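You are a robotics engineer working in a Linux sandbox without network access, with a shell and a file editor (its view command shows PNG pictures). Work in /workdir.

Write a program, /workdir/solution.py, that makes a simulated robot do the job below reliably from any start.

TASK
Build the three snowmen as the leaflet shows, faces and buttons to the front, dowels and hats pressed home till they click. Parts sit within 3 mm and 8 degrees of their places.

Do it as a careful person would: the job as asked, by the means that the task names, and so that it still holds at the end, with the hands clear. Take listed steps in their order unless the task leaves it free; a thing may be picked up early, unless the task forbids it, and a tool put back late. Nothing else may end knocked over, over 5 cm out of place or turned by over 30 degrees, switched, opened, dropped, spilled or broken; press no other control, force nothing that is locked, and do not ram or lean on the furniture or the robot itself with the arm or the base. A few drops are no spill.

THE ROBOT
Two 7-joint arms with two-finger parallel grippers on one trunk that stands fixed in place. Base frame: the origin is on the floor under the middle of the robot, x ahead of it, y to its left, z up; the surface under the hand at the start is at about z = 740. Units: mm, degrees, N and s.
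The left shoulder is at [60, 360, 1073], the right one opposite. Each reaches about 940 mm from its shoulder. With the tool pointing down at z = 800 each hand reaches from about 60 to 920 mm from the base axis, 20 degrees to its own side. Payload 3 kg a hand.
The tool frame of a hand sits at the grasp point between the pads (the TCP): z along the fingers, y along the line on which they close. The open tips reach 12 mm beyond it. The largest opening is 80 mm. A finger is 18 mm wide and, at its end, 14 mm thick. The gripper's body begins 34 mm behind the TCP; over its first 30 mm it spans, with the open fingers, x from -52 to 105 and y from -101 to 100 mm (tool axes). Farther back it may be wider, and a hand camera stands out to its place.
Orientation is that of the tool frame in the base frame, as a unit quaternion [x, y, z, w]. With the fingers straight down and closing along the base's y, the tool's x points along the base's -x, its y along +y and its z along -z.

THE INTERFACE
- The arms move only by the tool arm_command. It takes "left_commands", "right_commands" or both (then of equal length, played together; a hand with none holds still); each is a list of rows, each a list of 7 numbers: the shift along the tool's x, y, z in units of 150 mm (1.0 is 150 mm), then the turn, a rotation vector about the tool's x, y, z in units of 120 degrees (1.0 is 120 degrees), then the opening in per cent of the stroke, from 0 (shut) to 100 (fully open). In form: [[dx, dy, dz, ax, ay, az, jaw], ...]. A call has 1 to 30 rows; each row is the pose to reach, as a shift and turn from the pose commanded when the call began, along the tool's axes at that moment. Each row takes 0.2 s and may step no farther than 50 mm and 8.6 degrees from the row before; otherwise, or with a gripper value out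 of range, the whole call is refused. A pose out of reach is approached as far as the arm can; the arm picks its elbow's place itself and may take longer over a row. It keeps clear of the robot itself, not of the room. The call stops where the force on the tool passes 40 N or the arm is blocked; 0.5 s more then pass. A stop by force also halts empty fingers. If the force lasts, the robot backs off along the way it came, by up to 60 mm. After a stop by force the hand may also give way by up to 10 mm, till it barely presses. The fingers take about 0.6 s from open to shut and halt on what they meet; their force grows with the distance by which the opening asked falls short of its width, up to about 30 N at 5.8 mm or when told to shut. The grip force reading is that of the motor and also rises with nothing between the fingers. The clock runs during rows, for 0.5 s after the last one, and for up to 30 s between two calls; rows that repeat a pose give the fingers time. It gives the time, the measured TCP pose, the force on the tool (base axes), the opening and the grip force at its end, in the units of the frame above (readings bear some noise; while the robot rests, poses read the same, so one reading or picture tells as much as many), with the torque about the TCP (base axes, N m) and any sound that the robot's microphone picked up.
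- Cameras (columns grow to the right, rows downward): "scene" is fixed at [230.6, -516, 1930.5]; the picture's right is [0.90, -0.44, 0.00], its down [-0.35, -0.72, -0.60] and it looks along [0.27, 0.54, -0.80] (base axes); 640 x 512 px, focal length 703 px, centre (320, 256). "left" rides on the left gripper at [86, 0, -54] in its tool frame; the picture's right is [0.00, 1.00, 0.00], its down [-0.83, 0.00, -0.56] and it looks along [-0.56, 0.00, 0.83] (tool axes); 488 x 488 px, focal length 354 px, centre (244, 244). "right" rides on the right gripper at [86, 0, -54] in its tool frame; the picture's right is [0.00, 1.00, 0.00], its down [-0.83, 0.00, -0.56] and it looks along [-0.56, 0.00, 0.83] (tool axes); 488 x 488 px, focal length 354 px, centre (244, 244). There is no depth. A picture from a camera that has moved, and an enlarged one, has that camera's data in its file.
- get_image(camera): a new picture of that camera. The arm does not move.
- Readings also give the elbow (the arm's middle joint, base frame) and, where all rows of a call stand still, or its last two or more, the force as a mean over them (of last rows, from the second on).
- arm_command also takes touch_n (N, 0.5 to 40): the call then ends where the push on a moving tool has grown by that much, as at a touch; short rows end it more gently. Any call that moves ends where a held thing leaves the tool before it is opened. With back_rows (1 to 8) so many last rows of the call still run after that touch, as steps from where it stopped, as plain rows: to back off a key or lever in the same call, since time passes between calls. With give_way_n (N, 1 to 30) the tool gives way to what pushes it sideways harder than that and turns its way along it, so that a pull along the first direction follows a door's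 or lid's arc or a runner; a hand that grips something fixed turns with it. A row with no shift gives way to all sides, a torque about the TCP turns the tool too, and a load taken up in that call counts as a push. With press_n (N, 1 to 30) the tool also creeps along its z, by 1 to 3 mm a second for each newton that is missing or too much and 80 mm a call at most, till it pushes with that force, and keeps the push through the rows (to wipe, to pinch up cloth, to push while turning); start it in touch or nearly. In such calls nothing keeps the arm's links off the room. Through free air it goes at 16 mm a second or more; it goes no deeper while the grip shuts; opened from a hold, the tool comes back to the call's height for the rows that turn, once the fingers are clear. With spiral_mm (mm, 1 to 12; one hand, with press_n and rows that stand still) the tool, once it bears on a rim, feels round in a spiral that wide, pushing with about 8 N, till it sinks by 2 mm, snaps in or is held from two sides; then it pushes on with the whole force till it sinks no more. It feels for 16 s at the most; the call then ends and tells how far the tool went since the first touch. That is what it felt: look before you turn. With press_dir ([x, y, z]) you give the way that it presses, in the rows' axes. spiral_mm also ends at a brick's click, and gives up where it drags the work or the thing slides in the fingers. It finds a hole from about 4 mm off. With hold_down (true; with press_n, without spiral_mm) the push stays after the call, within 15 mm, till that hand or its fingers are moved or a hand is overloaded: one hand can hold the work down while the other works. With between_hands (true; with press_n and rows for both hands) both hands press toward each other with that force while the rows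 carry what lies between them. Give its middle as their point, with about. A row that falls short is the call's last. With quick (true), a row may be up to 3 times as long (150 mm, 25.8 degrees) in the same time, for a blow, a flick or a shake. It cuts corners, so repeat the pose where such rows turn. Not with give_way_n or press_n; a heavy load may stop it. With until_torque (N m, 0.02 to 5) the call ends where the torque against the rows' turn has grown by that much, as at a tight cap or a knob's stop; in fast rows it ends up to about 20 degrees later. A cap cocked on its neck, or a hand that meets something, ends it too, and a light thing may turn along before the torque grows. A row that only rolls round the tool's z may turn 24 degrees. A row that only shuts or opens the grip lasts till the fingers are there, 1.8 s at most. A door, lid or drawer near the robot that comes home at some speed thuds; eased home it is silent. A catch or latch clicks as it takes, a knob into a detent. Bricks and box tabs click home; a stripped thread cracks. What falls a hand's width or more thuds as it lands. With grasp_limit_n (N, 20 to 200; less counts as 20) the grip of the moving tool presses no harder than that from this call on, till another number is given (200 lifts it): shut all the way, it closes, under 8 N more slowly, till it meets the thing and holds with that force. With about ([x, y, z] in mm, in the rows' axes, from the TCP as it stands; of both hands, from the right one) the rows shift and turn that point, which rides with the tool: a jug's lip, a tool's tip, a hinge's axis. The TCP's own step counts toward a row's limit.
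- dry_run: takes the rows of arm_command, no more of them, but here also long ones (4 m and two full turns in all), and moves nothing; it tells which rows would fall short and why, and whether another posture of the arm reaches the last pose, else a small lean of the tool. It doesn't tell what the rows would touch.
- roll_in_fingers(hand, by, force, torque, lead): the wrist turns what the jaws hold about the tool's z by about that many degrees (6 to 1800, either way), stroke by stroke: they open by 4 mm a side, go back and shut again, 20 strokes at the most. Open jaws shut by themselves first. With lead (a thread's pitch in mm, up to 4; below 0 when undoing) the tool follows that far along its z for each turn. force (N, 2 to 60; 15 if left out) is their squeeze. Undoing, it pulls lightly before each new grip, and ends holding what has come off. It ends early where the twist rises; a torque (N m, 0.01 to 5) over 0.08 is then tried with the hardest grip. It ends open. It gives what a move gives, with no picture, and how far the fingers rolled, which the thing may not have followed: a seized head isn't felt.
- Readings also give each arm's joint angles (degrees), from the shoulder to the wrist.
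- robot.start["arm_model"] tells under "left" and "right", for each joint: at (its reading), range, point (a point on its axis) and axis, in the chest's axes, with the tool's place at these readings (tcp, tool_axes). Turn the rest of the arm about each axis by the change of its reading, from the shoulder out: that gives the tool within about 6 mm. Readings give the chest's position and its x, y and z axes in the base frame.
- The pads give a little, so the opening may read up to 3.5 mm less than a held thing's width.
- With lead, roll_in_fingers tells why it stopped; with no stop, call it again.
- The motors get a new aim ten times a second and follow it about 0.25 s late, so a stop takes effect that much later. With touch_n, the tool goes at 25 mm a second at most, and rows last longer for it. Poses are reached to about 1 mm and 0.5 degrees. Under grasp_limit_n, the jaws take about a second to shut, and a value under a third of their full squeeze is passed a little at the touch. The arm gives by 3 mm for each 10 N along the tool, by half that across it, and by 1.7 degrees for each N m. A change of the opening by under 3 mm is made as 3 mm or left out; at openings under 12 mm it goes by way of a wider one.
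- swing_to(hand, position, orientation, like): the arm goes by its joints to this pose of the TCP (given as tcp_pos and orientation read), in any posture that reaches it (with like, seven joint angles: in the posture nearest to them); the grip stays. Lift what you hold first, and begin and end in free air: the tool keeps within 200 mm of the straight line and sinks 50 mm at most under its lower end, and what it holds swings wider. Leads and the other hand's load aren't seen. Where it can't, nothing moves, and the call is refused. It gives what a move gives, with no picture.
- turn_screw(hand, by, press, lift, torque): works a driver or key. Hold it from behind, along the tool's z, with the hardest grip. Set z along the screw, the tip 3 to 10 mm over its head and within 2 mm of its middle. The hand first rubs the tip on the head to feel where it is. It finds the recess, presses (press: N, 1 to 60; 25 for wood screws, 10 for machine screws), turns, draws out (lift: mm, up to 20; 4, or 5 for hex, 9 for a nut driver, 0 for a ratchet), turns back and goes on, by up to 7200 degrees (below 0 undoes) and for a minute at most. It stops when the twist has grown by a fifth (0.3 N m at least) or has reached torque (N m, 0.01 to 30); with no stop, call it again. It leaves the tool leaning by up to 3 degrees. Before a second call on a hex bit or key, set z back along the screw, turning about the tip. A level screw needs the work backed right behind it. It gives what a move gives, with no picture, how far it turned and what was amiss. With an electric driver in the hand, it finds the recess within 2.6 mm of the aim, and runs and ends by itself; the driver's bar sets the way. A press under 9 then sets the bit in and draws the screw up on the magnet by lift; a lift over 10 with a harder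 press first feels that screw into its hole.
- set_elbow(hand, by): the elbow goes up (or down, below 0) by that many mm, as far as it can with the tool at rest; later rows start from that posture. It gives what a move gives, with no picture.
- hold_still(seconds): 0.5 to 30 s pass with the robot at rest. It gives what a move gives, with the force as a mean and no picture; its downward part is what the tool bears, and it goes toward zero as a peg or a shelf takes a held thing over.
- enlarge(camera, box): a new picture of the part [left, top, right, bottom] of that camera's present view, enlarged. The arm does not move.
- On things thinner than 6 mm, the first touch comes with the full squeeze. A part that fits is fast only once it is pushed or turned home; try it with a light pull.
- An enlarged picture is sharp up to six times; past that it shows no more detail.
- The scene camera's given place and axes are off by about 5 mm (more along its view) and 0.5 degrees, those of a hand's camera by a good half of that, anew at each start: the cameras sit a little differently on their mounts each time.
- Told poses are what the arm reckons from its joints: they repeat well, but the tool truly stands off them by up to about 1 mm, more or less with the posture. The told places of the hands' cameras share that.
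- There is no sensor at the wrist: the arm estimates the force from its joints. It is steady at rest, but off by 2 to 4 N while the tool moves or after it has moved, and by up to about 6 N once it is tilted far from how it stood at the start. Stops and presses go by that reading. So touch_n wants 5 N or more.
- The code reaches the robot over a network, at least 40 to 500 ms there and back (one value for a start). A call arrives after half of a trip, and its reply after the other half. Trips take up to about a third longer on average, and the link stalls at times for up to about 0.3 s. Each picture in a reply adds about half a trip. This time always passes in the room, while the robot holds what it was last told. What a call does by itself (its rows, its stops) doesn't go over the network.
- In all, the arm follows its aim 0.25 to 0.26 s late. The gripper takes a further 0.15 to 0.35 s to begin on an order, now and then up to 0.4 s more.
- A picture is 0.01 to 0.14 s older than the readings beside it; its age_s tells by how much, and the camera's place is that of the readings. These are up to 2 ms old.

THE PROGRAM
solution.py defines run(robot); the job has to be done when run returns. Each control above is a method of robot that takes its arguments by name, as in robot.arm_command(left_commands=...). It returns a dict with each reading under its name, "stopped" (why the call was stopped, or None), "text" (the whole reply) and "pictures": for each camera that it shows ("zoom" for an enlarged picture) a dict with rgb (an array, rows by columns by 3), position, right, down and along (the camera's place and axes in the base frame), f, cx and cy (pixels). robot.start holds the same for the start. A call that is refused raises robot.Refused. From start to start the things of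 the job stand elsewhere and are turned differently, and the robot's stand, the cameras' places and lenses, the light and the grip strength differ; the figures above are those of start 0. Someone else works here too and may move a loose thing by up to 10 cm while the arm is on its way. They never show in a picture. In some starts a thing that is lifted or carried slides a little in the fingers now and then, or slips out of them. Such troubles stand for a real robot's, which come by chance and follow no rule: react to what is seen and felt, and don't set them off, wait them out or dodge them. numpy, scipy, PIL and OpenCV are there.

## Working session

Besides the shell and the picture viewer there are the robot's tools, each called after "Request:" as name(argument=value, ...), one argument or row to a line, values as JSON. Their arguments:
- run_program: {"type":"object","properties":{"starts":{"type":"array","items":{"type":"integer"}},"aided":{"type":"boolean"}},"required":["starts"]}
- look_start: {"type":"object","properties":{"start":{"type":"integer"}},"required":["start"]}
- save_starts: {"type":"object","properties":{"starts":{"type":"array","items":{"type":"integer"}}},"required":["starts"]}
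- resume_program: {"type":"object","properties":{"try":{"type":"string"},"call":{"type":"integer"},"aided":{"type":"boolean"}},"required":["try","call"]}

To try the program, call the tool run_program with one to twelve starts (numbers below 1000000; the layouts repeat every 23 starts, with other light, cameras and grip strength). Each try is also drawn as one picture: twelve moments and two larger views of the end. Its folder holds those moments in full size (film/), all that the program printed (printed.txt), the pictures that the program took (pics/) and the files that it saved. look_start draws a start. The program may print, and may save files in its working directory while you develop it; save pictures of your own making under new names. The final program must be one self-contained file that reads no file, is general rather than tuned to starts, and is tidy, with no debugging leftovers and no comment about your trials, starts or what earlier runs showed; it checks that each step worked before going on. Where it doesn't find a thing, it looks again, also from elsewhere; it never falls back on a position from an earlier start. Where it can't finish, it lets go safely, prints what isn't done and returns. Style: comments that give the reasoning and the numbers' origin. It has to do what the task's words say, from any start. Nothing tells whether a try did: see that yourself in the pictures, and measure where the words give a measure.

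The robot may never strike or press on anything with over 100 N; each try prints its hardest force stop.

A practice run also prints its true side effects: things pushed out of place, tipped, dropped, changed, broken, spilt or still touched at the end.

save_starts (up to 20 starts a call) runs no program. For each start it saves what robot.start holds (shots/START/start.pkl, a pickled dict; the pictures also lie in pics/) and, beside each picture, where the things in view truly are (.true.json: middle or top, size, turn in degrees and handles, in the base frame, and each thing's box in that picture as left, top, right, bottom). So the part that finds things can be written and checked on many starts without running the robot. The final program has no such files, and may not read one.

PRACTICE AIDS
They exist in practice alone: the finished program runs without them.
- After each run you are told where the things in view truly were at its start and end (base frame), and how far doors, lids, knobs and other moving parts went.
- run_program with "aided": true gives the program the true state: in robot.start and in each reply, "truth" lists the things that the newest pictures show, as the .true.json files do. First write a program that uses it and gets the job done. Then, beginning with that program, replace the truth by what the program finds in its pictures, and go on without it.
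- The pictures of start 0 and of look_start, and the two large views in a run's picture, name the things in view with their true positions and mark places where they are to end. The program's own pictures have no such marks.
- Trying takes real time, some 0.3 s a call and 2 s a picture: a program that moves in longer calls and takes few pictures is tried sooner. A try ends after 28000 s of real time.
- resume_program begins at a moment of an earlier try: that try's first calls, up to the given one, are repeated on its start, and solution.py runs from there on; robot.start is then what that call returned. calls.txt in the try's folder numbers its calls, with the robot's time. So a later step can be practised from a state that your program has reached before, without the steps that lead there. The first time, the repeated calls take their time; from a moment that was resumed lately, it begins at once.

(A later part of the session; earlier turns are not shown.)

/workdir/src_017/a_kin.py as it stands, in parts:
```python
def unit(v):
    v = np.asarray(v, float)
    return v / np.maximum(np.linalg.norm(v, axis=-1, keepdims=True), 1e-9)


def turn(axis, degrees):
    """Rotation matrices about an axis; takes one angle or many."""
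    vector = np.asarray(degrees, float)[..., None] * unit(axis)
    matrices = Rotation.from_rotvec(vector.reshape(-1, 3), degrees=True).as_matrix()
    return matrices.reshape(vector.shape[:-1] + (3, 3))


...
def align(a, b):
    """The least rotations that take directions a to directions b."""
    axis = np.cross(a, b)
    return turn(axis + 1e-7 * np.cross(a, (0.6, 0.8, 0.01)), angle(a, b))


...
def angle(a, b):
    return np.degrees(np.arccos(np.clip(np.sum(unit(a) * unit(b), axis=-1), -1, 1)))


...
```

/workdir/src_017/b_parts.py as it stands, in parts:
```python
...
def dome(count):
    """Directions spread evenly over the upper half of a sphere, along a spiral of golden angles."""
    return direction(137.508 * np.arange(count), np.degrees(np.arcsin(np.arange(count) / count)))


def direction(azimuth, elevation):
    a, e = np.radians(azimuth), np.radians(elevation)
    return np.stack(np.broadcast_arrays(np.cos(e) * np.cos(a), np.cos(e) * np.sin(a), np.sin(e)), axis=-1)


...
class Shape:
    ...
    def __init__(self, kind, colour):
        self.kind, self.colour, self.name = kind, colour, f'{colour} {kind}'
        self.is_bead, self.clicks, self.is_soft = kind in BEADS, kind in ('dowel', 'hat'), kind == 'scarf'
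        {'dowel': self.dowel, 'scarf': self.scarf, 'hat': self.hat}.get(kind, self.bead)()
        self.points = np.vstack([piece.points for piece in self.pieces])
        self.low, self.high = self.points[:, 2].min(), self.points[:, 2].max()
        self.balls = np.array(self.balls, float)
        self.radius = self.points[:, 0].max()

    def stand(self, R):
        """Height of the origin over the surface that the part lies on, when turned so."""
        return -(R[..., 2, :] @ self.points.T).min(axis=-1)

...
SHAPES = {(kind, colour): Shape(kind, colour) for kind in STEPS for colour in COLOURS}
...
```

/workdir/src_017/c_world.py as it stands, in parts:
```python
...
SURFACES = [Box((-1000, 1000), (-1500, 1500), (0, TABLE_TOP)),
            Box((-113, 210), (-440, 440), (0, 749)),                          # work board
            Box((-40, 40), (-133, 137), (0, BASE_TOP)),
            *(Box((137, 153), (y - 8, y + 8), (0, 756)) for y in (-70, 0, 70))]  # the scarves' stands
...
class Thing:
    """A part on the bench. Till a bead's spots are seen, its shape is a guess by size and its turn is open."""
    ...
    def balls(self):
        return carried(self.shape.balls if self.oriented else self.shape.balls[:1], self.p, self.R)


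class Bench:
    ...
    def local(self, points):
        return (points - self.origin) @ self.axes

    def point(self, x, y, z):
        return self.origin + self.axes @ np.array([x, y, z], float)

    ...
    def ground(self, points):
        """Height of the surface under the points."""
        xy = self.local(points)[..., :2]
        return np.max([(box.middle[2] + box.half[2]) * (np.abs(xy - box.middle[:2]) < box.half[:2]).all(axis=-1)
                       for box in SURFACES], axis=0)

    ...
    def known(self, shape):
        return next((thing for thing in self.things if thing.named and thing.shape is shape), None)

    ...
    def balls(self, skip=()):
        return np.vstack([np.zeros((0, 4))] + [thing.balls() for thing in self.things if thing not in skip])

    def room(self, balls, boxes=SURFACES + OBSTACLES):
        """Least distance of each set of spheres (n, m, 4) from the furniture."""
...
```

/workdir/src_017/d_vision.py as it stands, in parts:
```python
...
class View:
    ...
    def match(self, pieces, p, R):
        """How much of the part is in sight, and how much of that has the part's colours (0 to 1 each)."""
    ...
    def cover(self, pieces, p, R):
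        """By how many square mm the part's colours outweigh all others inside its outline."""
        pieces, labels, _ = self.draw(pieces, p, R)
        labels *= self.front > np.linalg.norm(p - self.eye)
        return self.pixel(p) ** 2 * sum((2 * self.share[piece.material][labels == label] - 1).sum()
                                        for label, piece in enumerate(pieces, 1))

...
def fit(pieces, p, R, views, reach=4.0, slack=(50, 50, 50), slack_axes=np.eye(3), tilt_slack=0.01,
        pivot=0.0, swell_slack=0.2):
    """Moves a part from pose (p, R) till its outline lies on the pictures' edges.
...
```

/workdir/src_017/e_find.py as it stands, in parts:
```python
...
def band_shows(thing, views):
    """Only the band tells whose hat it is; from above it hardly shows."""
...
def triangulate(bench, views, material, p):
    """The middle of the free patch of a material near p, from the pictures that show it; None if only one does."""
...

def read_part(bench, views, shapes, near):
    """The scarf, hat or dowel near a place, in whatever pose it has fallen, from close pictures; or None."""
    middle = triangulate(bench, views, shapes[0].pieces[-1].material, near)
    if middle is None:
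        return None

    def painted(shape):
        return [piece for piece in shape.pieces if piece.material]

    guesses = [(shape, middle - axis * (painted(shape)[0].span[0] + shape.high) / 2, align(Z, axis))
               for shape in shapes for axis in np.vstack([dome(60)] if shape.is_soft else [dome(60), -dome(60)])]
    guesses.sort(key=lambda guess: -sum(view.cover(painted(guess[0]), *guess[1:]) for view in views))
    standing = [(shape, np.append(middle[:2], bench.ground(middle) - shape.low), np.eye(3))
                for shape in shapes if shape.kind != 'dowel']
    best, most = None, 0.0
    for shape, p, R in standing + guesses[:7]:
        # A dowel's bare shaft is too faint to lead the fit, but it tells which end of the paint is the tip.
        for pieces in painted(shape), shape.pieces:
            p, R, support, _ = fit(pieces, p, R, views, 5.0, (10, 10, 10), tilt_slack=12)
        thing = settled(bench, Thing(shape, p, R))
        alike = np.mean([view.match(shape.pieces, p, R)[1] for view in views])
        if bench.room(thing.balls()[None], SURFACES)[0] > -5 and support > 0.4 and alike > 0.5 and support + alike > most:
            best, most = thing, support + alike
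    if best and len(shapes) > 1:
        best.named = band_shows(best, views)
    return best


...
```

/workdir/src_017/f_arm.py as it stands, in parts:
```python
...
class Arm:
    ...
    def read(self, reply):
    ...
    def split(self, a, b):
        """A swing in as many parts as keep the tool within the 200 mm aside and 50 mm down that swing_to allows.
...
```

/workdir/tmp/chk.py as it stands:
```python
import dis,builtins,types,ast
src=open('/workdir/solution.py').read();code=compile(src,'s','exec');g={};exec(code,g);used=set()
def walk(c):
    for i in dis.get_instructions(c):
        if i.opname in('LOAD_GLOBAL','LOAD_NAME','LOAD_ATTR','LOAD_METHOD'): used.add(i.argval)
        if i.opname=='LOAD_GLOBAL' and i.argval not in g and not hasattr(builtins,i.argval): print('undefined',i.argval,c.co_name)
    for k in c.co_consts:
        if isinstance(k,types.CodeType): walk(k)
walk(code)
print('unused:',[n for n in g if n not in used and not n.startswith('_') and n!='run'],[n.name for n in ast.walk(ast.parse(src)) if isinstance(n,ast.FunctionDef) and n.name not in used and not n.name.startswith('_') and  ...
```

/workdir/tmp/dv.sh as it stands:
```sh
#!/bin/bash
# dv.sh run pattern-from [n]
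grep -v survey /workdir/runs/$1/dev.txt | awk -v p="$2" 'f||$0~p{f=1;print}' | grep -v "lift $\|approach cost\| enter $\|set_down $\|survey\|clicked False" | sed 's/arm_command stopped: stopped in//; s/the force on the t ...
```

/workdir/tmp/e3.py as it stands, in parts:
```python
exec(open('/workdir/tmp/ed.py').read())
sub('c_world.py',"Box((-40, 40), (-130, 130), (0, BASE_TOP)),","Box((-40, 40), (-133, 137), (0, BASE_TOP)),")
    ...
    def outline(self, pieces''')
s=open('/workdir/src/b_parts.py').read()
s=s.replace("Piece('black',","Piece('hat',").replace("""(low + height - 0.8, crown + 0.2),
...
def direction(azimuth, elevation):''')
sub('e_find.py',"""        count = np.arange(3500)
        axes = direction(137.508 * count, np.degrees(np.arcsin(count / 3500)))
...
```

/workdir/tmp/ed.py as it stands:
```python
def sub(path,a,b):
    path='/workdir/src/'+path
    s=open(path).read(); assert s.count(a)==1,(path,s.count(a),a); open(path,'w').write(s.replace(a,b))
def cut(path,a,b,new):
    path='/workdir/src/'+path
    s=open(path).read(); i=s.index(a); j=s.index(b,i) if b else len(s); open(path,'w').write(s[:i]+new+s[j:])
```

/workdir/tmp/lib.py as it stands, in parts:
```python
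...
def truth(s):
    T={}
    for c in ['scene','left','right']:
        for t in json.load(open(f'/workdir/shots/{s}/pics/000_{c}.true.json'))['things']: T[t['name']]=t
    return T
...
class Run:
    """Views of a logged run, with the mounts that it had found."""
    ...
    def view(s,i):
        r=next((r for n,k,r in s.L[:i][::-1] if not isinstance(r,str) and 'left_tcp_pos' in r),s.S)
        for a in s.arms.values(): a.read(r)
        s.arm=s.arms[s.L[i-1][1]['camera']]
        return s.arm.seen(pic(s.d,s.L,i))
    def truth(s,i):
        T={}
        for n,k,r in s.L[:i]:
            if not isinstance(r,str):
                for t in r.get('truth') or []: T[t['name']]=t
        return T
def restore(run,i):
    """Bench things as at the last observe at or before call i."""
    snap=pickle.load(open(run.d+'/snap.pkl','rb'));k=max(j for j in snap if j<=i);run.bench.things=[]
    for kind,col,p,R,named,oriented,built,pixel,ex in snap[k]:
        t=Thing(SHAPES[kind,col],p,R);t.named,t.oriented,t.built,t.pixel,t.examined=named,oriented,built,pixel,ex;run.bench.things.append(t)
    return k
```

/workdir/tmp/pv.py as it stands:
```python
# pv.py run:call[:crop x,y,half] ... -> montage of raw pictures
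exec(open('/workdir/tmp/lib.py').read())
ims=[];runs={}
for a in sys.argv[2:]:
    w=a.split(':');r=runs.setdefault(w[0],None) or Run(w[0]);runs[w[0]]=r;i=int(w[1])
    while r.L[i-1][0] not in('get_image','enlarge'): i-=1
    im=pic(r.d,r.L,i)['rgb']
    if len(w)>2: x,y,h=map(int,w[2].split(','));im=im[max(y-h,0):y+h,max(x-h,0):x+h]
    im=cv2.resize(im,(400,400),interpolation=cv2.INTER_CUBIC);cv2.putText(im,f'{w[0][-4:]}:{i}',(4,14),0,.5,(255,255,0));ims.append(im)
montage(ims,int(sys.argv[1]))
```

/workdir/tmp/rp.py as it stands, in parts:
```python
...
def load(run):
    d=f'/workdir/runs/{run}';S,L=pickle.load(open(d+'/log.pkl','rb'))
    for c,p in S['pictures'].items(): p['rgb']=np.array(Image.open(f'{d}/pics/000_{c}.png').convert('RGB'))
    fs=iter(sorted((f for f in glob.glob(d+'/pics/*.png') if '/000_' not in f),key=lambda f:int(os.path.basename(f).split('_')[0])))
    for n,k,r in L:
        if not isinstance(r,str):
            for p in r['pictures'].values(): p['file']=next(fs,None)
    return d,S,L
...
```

```bash
cd /workdir && cat > tmp/t45.py <<'EOF'
# replays every examine_part of a run set; prints the error against the truth
exec(open('/workdir/tmp/lib.py').read())
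kinds=sys.argv[2];quiet=len(sys.argv)>3
errs=[]
for d in sorted(glob.glob(f'/workdir/runs/{sys.argv[1]}*')):
    run=d.split('/')[-1];r=Run(run);b=r.bench
    for l in open(d+'/dev.txt'):
        m=re.match(r'\[(\d+)-(\d+)\] t\d+ examine_part (\w+) (\w+) at \[(.*?)\] -> (.*)',l)
        if not m or m[4] not in kinds: continue
        a,z=int(m[1]),int(m[2]);sh=SHAPES[m[4],m[3]];near=b.point(*np.array(m[5].split(),float))
        calls=[i for i in range(a+1,z+1) if r.L[i-1][0]=='get_image']
        T=r.truth(z);restore(r,a)
        b.things=[x for x in b.things if x.built or x.shape is not sh and not(x.shape.kind==sh.kind and np.linalg.norm(x.p-near)<20)]
        shapes=[sh]+[o for o in SHAPES.values() if o.kind==sh.kind=='hat' and o is not sh and not b.known(o)]
        views=[];x=None
        for i in calls:
            views.append(r.view(i));t0=time.time();x=read_part(b,views,shapes,near)
            if x: break
        out=f'{run[-2:]} {a} {sh.name} {b.local(near).round()} n{len(views)} '
        fresh={t['name']:t for i in calls for t in r.L[i-1][2].get('truth') or []}
        t=next((t for n,t in fresh.items() if n.split()[0]==(x.shape if x else sh).colour and sh.kind in n),None)
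        if x and t:
            e=x.p+x.R[:,2]*(x.shape.low+x.shape.high)/2-t['centre'];dt=angle(x.R[:,2],Z)-t['tilt']
            dt=min(abs(dt),abs(180-angle(x.R[:,2],Z)-t['tilt'])) if sh.is_soft else dt
            out+=f"{x.shape.name}{'' if x.named else '?'} err {e.round(1)} tilt {angle(x.R[:,2],Z):.0f}/{t['tilt']} {time.time()-t0:.1f}s";errs.append(np.linalg.norm(e))
            if quiet and errs[-1]<2.2 and abs(dt)<5 and x.named: continue
        else: out+=f'{x and (x.shape.name,b.local(x.p).round())} T {t and b.local(np.array(t["centre"])).round()} {t and t["tilt"]}'
        print(out,flush=True)
print(len(errs),np.percentile(errs,[50,90,100]))
EOF
python3 tmp/t45.py 017 dowel
```

```text
46 63 red dowel [ 259. -386.  760.] n2 red dowel err [-0.4  0.2  1.4] tilt 104/103 0.2s
46 85 red dowel [ 262. -387.  748.] n2 red dowel err [ 1.7 -7.7 14.4] tilt 118/103 0.2s
46 100 red dowel [ 265. -390.  747.] n2 red dowel err [ 2.3 -9.1 17. ] tilt 121/103 0.2s
46 116 red dowel [ 264. -388.  747.] n2 red dowel err [ 0.9  0.2 -1.7] tilt 103/103 0.2s
46 133 red dowel [ 263. -387.  745.] n2 red dowel err [ 1.2  0.2 -1.6] tilt 103/103 0.2s
46 155 red dowel [ 264. -388.  745.] n2 red dowel err [  2.1 -10.3  18.1] tilt 120/103 0.2s
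46 176 red dowel [ 262. -387.  760.] n2 red dowel err [ 0.9 -0.1 -0.2] tilt 103/103 0.2s
46 201 red dowel [ 264. -388.  746.] n2 red dowel err [ 1.5  0.7 -1.1] tilt 103/103 0.2s
46 224 red dowel [-161. -260.  744.] n2 red dowel err [-0.8  0.2  5.3] tilt 91/90 0.2s
46 241 red dowel [-160. -259.  749.] n2 red dowel err [ 0.3 -0.3 -0. ] tilt 90/90 0.2s
46 274 green dowel [ 215. -293.  760.] n3 None T [  33. -185.  753.] 90
46 291 green dowel [  58. -140.  760.] n2 green dowel err [ 0.7 -0.7 -0. ] tilt 90/90 0.2s
46 364 red dowel [  21. -345.  760.] n3 None T [-258. -340.  744.] 90
46 390 red dowel [-203. -316.  760.] n2 red dowel err [-1.2  1.5 -2.5] tilt 89/90 0.2s
46 408 red dowel [-160. -360.  745.] n2 red dowel err [-0.5 -0.3 -0. ] tilt 90/90 0.2s
48 102 blue dowel [ 118. -210.  760.] n3 None T [  91. -161.  753.] 90
48 115 blue dowel [  70. -121.  760.] n3 ('blue dowel', array([  71., -120.,  753.])) T None None
48 139 blue dowel [-160.    0.  744.] n2 ('blue dowel', array([-179.,   28.,  748.])) T None None
48 158 blue dowel [-160.   20.  744.] n3 None T None None
48 171 blue dowel [-216.   94.  760.] n2 ('blue dowel', array([-218.,   98.,  744.])) T None None
50 60 red dowel [ 168. -107.  760.] n2 red dowel err [ 1.3 -0.7  2.2] tilt 91/90 0.2s
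50 81 red dowel [-180. -260.  744.] n2 red dowel err [-0.9  1.5  7.9] tilt 97/90 0.2s
50 130 red dowel [-183. -249.  745.] n2 red dowel err [-0.1  1.  -0. ] tilt 90/90 0.2s
50 171 red dowel [-181. -259.  745.] n2 red dowel err [-1.4  1.3 -0. ] tilt 90/90 0.2s
55 56 red dowel [ 63.  11. 760.] n2 red dowel err [-1.4 -0.6 -0. ] tilt 90/90 0.2s
55 78 red dowel [-160.  220.  744.] n2 red dowel err [-0.2 -0.2 -0. ] tilt 90/90 0.2s
55 148 blue dowel [ 126. -208.  760.] n3 None T None None
55 162 blue dowel [ 183. -286.  760.] n2 ('blue dowel', array([ 177., -285.,  777.])) T None None
55 180 blue dowel [-179. -239.  744.] n2 ('blue dowel', array([-180., -241.,  744.])) T None None
55 212 blue dowel [-180. -241.  745.] n2 ('blue dowel', array([-182., -240.,  743.])) T None None
56 63 red dowel [197. -94. 760.] n2 red dowel err [-0.  -0.1 -0. ] tilt 90/90 0.2s
56 83 red dowel [-181.  -60.  744.] n2 red dowel err [-0.5  0.8 -0. ] tilt 90/90 0.2s
60 81 green dowel [153. -91. 760.] n2 green dowel err [-0.7  4.6 11.9] tilt 105/90 0.2s
60 95 green dowel [154. -89. 752.] n2 green dowel err [ 0.6  0.9 -0. ] tilt 90/90 0.2s
60 114 green dowel [-180. -120.  744.] n3 green dowel err [ 0.8 -0.9 -0. ] tilt 90/90 0.3s
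65 77 green dowel [  -6. -306.  760.] n2 green dowel err [-1.6 -1.8 -1.5] tilt 89/90 0.2s
65 94 green dowel [-160. -320.  744.] n2 green dowel err [-0.5  0.7  0.5] tilt 90/90 0.2s
26 [ 1.71 14.64 20.91]
```

```bash
cd /workdir && cat > tmp/e4.py <<'EOF'
exec(open('/workdir/tmp/ed.py').read())
cut('e_find.py',"def read_part(",None,'''def laid(bench, shape, p, R):
    """The pose nearest to (p, R) in which a part lies still on the surface under it."""
    axis = R[:, 2]
    rest = min(shape.rests, key=lambda tilt: abs(tilt - angle(axis, Z)))
    R = align(axis, direction(np.degrees(np.arctan2(axis[1], axis[0])), 90 - rest)) @ R
    return np.append(p[:2], bench.ground(p) + shape.stand(R)), R


def read_part(bench, views, shapes, near):
    """The scarf, hat or dowel near a place, in whatever pose it has fallen, from close pictures; or None."""
    middle = triangulate(bench, views, shapes[0].pieces[-1].material, near)
    if middle is None:
        return None
    guesses = [(shape, middle - axis * (shape.painted[0].span[0] + shape.high) / 2, align(Z, axis))
               for shape in shapes for axis in np.vstack([dome(60)] if shape.is_soft else [dome(60), -dome(60)])]
    guesses.sort(key=lambda guess: -sum(view.cover(guess[0].painted, *guess[1:]) for view in views))
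    guesses[7:] = [(shape, *laid(bench, shape, middle, np.eye(3))) for shape in shapes]
    found = []
    for shape, p, R in guesses:
        p, R, _, _ = fit(shape.painted, p, R, views, 5.0, (10, 10, 10), tilt_slack=12)
        # The short painted tip leaves a dowel's slope in doubt; the faint bare shaft has to settle it.
        for slope in (-14, -7, 0, 7, 14) if shape.kind == 'dowel' else [0]:
            sloped = turn(unit(np.cross(Z, R[:, 2]) + 1e-9), slope) @ R
            found.append((0.0, shape, fit(shape.pieces, p, sloped, views, 5.0, (10, 10, 10), tilt_slack=12)))
        # Most parts lie flat and don't lean on anything, and then their height and tilt are known exactly.
        for slack in 12, 3, 0.01:
            result = fit(shape.pieces, *laid(bench, shape, p, R), views, 5.0, (10, 10, 0.1), tilt_slack=slack)
            p, R = result.p, result.R
        found.append((0.12, shape, result))
    best, most = None, 0.0
    for bonus, shape, (p, R, support, _) in found:
        thing, alike = Thing(shape, p, R), np.mean([view.match(shape.pieces, p, R)[1] for view in views])
        sunk = -bench.room(thing.balls()[None], SURFACES)[0]
        if sunk < 5 and support > 0.4 and alike > 0.5 and support + alike + bonus > most:
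            best, most = thing, support + alike + bonus
            best.dbg = support, alike, bonus
    if best and len(shapes) > 1:
        best.named = band_shows(best, views)
    return best
''')
sub('b_parts.py',"""        self.points = np.vstack([piece.points for piece in self.pieces])
        self.low""","""        self.painted = [piece for piece in self.pieces if piece.material]
        self.points = np.vstack([piece.points for piece in self.pieces])
        self.low""")
EOF
python3 tmp/e4.py; sed -i 's/{time.time()-t0:.1f}s"/{time.time()-t0:.1f}s {np.round(getattr(x,'"'dbg'"',0),2)}"/' tmp/t45.py; python3 tmp/t45.py 017 dowel
```

```text
46 63 red dowel [ 259. -386.  760.] n2 red dowel err [ 0.2 -0.   0.8] tilt 104/103 0.8s [0.97 0.81 0.  ]
46 85 red dowel [ 262. -387.  748.] n2 red dowel err [ 1.7 -7.7 14.4] tilt 118/103 0.8s [0.69 0.88 0.  ]
46 100 red dowel [ 265. -390.  747.] n2 red dowel err [ 2.3 -9.1 17. ] tilt 121/103 0.8s [0.72 0.89 0.  ]
46 116 red dowel [ 264. -388.  747.] n2 red dowel err [ 1.   0.2 -1.7] tilt 103/103 0.8s [0.93 0.82 0.  ]
46 133 red dowel [ 263. -387.  745.] n2 red dowel err [ 1.2  0.2 -1.6] tilt 103/103 0.8s [0.92 0.8  0.  ]
46 155 red dowel [ 264. -388.  745.] n2 red dowel err [ 1.5  0.3 -2.8] tilt 102/103 0.8s [0.93 0.8  0.  ]
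46 176 red dowel [ 262. -387.  760.] n2 red dowel err [ 0.8 -0.1 -0.2] tilt 103/103 0.8s [0.93 0.83 0.  ]
46 201 red dowel [ 264. -388.  746.] n2 red dowel err [ 1.5  0.7 -1.1] tilt 103/103 0.8s [0.9 0.8 0. ]
46 224 red dowel [-161. -260.  744.] n2 red dowel err [-0.8  0.2  5.2] tilt 91/90 0.8s [0.86 0.73 0.  ]
46 241 red dowel [-160. -259.  749.] n2 red dowel err [ 0.5 -0.1  0. ] tilt 90/90 0.8s [0.96 0.76 0.12]
46 274 green dowel [ 215. -293.  760.] n3 None T [  33. -185.  753.] 90
46 291 green dowel [  58. -140.  760.] n2 green dowel err [ 0.7 -0.5 -0.1] tilt 90/90 0.8s [0.72 0.68 0.12]
46 364 red dowel [  21. -345.  760.] n3 None T [-258. -340.  744.] 90
46 390 red dowel [-203. -316.  760.] n2 red dowel err [ 0.4 -0.1  2.3] tilt 91/90 0.8s [0.78 0.79 0.  ]
46 408 red dowel [-160. -360.  745.] n2 red dowel err [-0.6 -0.3  0.1] tilt 90/90 0.9s [0.94 0.82 0.12]
48 102 blue dowel [ 118. -210.  760.] n3 None T [  91. -161.  753.] 90
48 115 blue dowel [  70. -121.  760.] n2 ('blue dowel', array([  71., -120.,  753.])) T None None
48 139 blue dowel [-160.    0.  744.] n2 ('blue dowel', array([-179.,   28.,  747.])) T None None
48 158 blue dowel [-160.   20.  744.] n3 None T None None
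48 171 blue dowel [-216.   94.  760.] n2 ('blue dowel', array([-218.,   98.,  744.])) T None None
50 60 red dowel [ 168. -107.  760.] n2 red dowel err [ 0.9 -1.2  0.1] tilt 90/90 0.8s [0.9  0.79 0.12]
50 81 red dowel [-180. -260.  744.] n2 red dowel err [-0.5  0.3 -0.1] tilt 90/90 0.8s [0.84 0.77 0.12]
50 130 red dowel [-183. -249.  745.] n2 red dowel err [-0.1  1.   0.6] tilt 91/90 0.8s [0.92 0.81 0.  ]
50 171 red dowel [-181. -259.  745.] n2 red dowel err [-0.7  0.2 -0. ] tilt 90/90 0.8s [0.93 0.78 0.12]
55 56 red dowel [ 63.  11. 760.] n2 red dowel err [-1.5 -0.5 -0. ] tilt 90/90 0.8s [0.9  0.79 0.12]
55 78 red dowel [-160.  220.  744.] n2 red dowel err [-0.2 -0.2 -1.5] tilt 90/90 0.8s [0.95 0.85 0.  ]
55 148 blue dowel [ 126. -208.  760.] n3 None T None None
55 162 blue dowel [ 183. -286.  760.] n2 ('blue dowel', array([ 177., -285.,  777.])) T None None
55 180 blue dowel [-179. -239.  744.] n2 ('blue dowel', array([-181., -241.,  744.])) T None None
55 212 blue dowel [-180. -241.  745.] n2 ('blue dowel', array([-182., -240.,  743.])) T None None
56 63 red dowel [197. -94. 760.] n2 red dowel err [ 0.1 -0.1  2.3] tilt 90/90 0.8s [0.93 0.88 0.  ]
56 83 red dowel [-181.  -60.  744.] n2 red dowel err [-0.9  1.   0.1] tilt 90/90 0.8s [0.88 0.79 0.12]
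60 81 green dowel [153. -91. 760.] n2 green dowel err [-0.2 -0.8 -0. ] tilt 90/90 0.8s [0.87 0.78 0.12]
60 95 green dowel [154. -89. 752.] n2 green dowel err [-0.1  0.3 -0. ] tilt 90/90 0.8s [0.87 0.82 0.12]
60 114 green dowel [-180. -120.  744.] n2 green dowel err [ 0.8 -0.9  0. ] tilt 90/90 0.8s [0.9  0.75 0.12]
65 77 green dowel [  -6. -306.  760.] n2 green dowel err [-1.3 -1.7 -0. ] tilt 90/90 0.8s [0.72 0.77 0.12]
65 94 green dowel [-160. -320.  744.] n2 green dowel err [-0.5  0.7  0.5] tilt 90/90 0.8s [0.83 0.72 0.  ]
26 [ 1.43  4.26 19.36]
```

```bash
cd /workdir && python3 tmp/t45.py 017 hat,scarf q
```

```text
46 1045 blue hat [  16. -284.  764.] n2 ('blue hat', array([  17., -284.,  764.])) T None None
46 1152 blue hat [  28. -248.  764.] n2 ('blue hat', array([  28., -250.,  765.])) T None None
48 804 blue hat [  13. -268.  764.] n2 ('blue hat', array([  13., -268.,  764.])) T None None
48 832 blue hat [   7. -232.  764.] n2 ('blue hat', array([   8., -232.,  764.])) T None None
49 731 blue hat [  15. -284.  764.] n2 ('blue hat', array([  16., -284.,  764.])) T None None
50 1065 green hat [  -3. -208.  766.] n3 None T [  -4. -209.  761.] 0
50 1074 blue hat [  17. -283.  764.] n2 ('blue hat', array([  16., -283.,  764.])) T None None
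50 1081 red hat [  38. -209.  768.] n2 red hat? err [-0.6 -8.1 -0. ] tilt 180/0 0.9s [0.42 0.63 0.12]
50 1182 blue hat [  17. -284.  764.] n2 ('blue hat', array([  17., -283.,  766.])) T None None
51 669 blue hat [  14. -284.  764.] n2 ('blue hat', array([  15., -284.,  764.])) T None None
53 674 blue hat [  15. -284.  764.] n2 ('blue hat', array([  16., -283.,  764.])) T None None
53 700 blue hat [  22. -255.  764.] n2 ('blue hat', array([  22., -255.,  764.])) T None None
55 583 green scarf [149. -67. 760.] n2 green scarf err [-0.8 -2.4 -1.8] tilt 41/40 0.3s [0.87 0.82 0.  ]
55 802 green hat [  -4. -208.  766.] n2 ('blue hat', array([  -4., -208.,  764.])) T None None
55 809 blue hat [  16. -284.  764.] n2 ('blue hat', array([  16., -283.,  764.])) T None None
55 946 blue hat [  18. -278.  764.] n2 ('blue hat', array([  18., -278.,  764.])) T None None
56 719 blue hat [  16. -284.  764.] n2 ('blue hat', array([  15., -283.,  764.])) T None None
56 849 blue hat [  54. -164.  764.] n2 ('blue hat', array([  54., -165.,  764.])) T None None
60 708 blue hat [  16. -284.  764.] n2 ('blue hat', array([  15., -284.,  764.])) T None None
60 803 blue hat [  41. -215.  764.] n2 ('blue hat', array([  42., -215.,  764.])) T None None
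64 684 blue hat [  15. -284.  764.] n2 ('blue hat', array([  15., -284.,  764.])) T None None
65 782 blue hat [  15. -284.  764.] n2 ('blue hat', array([  16., -284.,  764.])) T None None
65 810 blue hat [  27. -181.  764.] n2 ('blue hat', array([  28., -181.,  765.])) T None None
66 707 blue hat [  30. -265.  764.] n2 ('blue hat', array([  30., -266.,  764.])) T None None
91 [0.69 1.58 8.1 ]
```

```bash
cd /workdir && tmp/dv.sh 017_start55 "^\\\\[802" 14; echo; tmp/dv.sh 017_start50 "^\\\\[1065" 12; python3 tmp/pv.py 4 $(python3 - <<'EOF'
import pickle
out=[]
for run,a,b in (('017_start55',802,809),('017_start50',1065,1074),('017_start50',1081,1088)):
    S,L=pickle.load(open(f'/workdir/runs/{run}/log.pkl','rb'))
    out+=[f'{run}:{i}' for i in range(a+1,b+1) if L[i-1][0]=='get_image']
print(' '.join(out))
EOF
)
```

```text
[802-809] t1310 examine_part green hat at [ -4. -208. 766.] -> blue hat? [656.1 -92.3 765.2] tilt 142.7 yaw 5.0
[802-809] t1310 examine green hat? [644.9 -82.7 765.9] tilt 0.0 yaw 90.0 | T [645.0, -84.0, 761.0] 0 -90.0 removed
[809-813] t1316 examine_part blue hat at [ 16. -284. 764.] -> blue hat [ 665.1 -158.1 764.2] tilt 0.0 yaw 90.2
[809-813] t1316 examine blue hat? [ 665. -158.3 764.2] tilt 0.0 yaw 90.0 removed
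[813-818] t1324 grasp TROUBLE something is in the way of the fingers
[818-823] t1331 examine_part red hat at [ 40. -212. 768.] -> red hat [688.9 -87.1 767.5] tilt 0.0 yaw 89.7 | T [689.0, -88.0, 762.0] 0 60.0
[818-823] t1331 examine red hat [689. -86.5 767.5] tilt 0.0 yaw 90.0 | T [689.0, -88.0, 762.0] 0 60.0 removed
[823-829] t1343 grasp red hat right on_its_seat cost 3 [22, 12, 0] hold [-0.4 0. 2.9] w 25.0/24.0
[833-833] t1347 gauge_hold hold [0.1 0. 2.7] axis [0.263, 0.002, -0.965] w 25.0 tool [30, 12, 0]
[832-833] t1347 sight_guide [649.7 213. 910. ] [0.0, 0.006, 1.0]
 call 837 row 12 (right hand): ['heard: snap']
[838-840] t1362 release red hat [648.8 210.1 917.6] tilt 0.7 yaw -59.9 | T [649.0, 209.0, 913.0] 1 69.0
[835-840] t1362 settle 
[840-844] t1366 lean_of red hat [648.3 209.9 917.6] tilt 0.0 yaw -60.0 | T [649.0, 209.0, 913.0] 1 69.0 lean 2.6

[1065-1074] t1752 examine_part green hat at [ -3. -208. 766.] -> None
[1065-1074] t1752 examine green hat? [645.5 -83.2 765.8] tilt 0.0 yaw 90.0 | T [645.0, -84.0, 761.0] 0 -90.0 removed
[1074-1078] t1758 examine_part blue hat at [ 17. -283. 764.] -> blue hat [ 664.5 -158.4 764.2] tilt 0.0 yaw 90.0 | T [665.0, -159.0, 759.0] 0 -90.0
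[1074-1078] t1758 examine blue hat? [ 665.4 -158.1 764.2] tilt 0.0 yaw 90.0 | T [665.0, -159.0, 759.0] 0 -90.0 removed
[1081-1085] t1767 examine_part red hat at [ 38. -209. 768.] -> red hat [686.7 -83.9 767.5] tilt 0.0 yaw 89.9 | T [687.0, -84.0, 762.0] 0 -71.0
[1081-1085] t1767 examine red hat? [686.9 -84.2 767.5] tilt 0.0 yaw 90.0 | T [687.0, -84.0, 762.0] 0 -71.0 removed
[1085-1091] t1779 grasp red hat right on_its_seat cost 4 [-155, 12, 0] hold [-0.4 0. 2.9] w 25.0/24.0
[1096-1096] t1786 gauge_hold hold [0.4 0.1 3. ] axis [0.253, -0.008, -0.967] w 25.0 tool [0, 12, 0]
[1095-1096] t1786 sight_guide [648.6 209.4 910. ] [-0.009, -0.011, 1.0]
 call 1100 row 12 (right hand): ['heard: snap']
[1101-1103] t1803 release red hat [650. 211.2 917.3] tilt 0.2 yaw -90.3 | T [649.0, 211.0, 913.0] 0 83.0
[1098-1103] t1803 settle 
```

View /workdir/tmp/g.png

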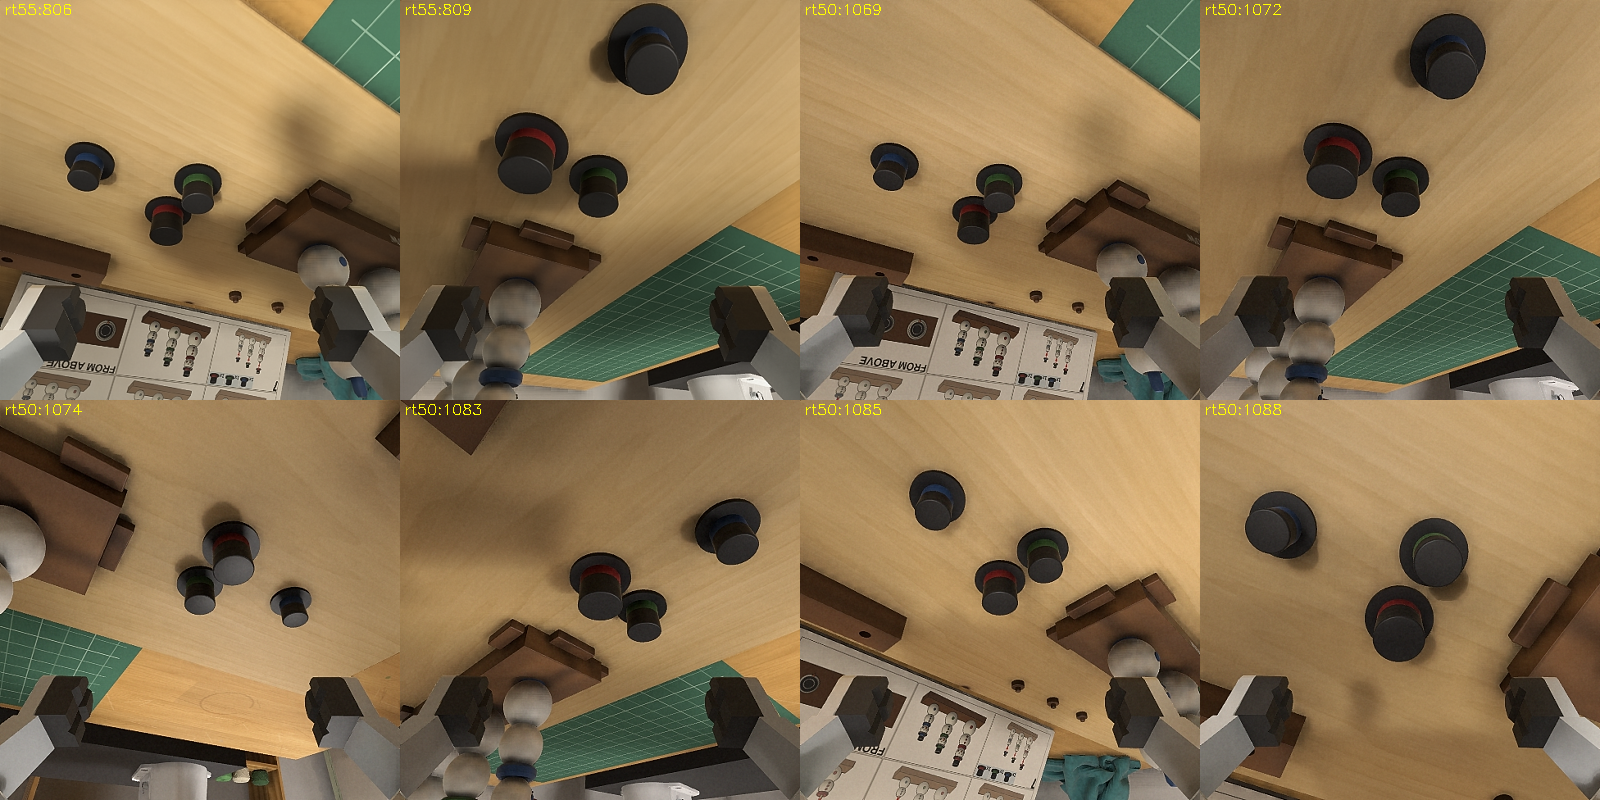

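```bash
cd /workdir; wc -l src/*.py; cat mk.sh
```

```text
    27 src/00_head.py
    91 src/a_kin.py
   119 src/b_parts.py
   184 src/c_world.py
   232 src/d_vision.py
   399 src/e_find.py
   297 src/f_arm.py
   254 src/g_plan.py
   601 src/h_job.py
  2204 total
#!/bin/bash
cd /workdir; if [ "$1" = dev ]; then cat src/*.py exp/dev.py $2 > solution.py; else cat src/*.py > solution.py; fi; python3 tmp/chk.py; wc -l solution.py
```

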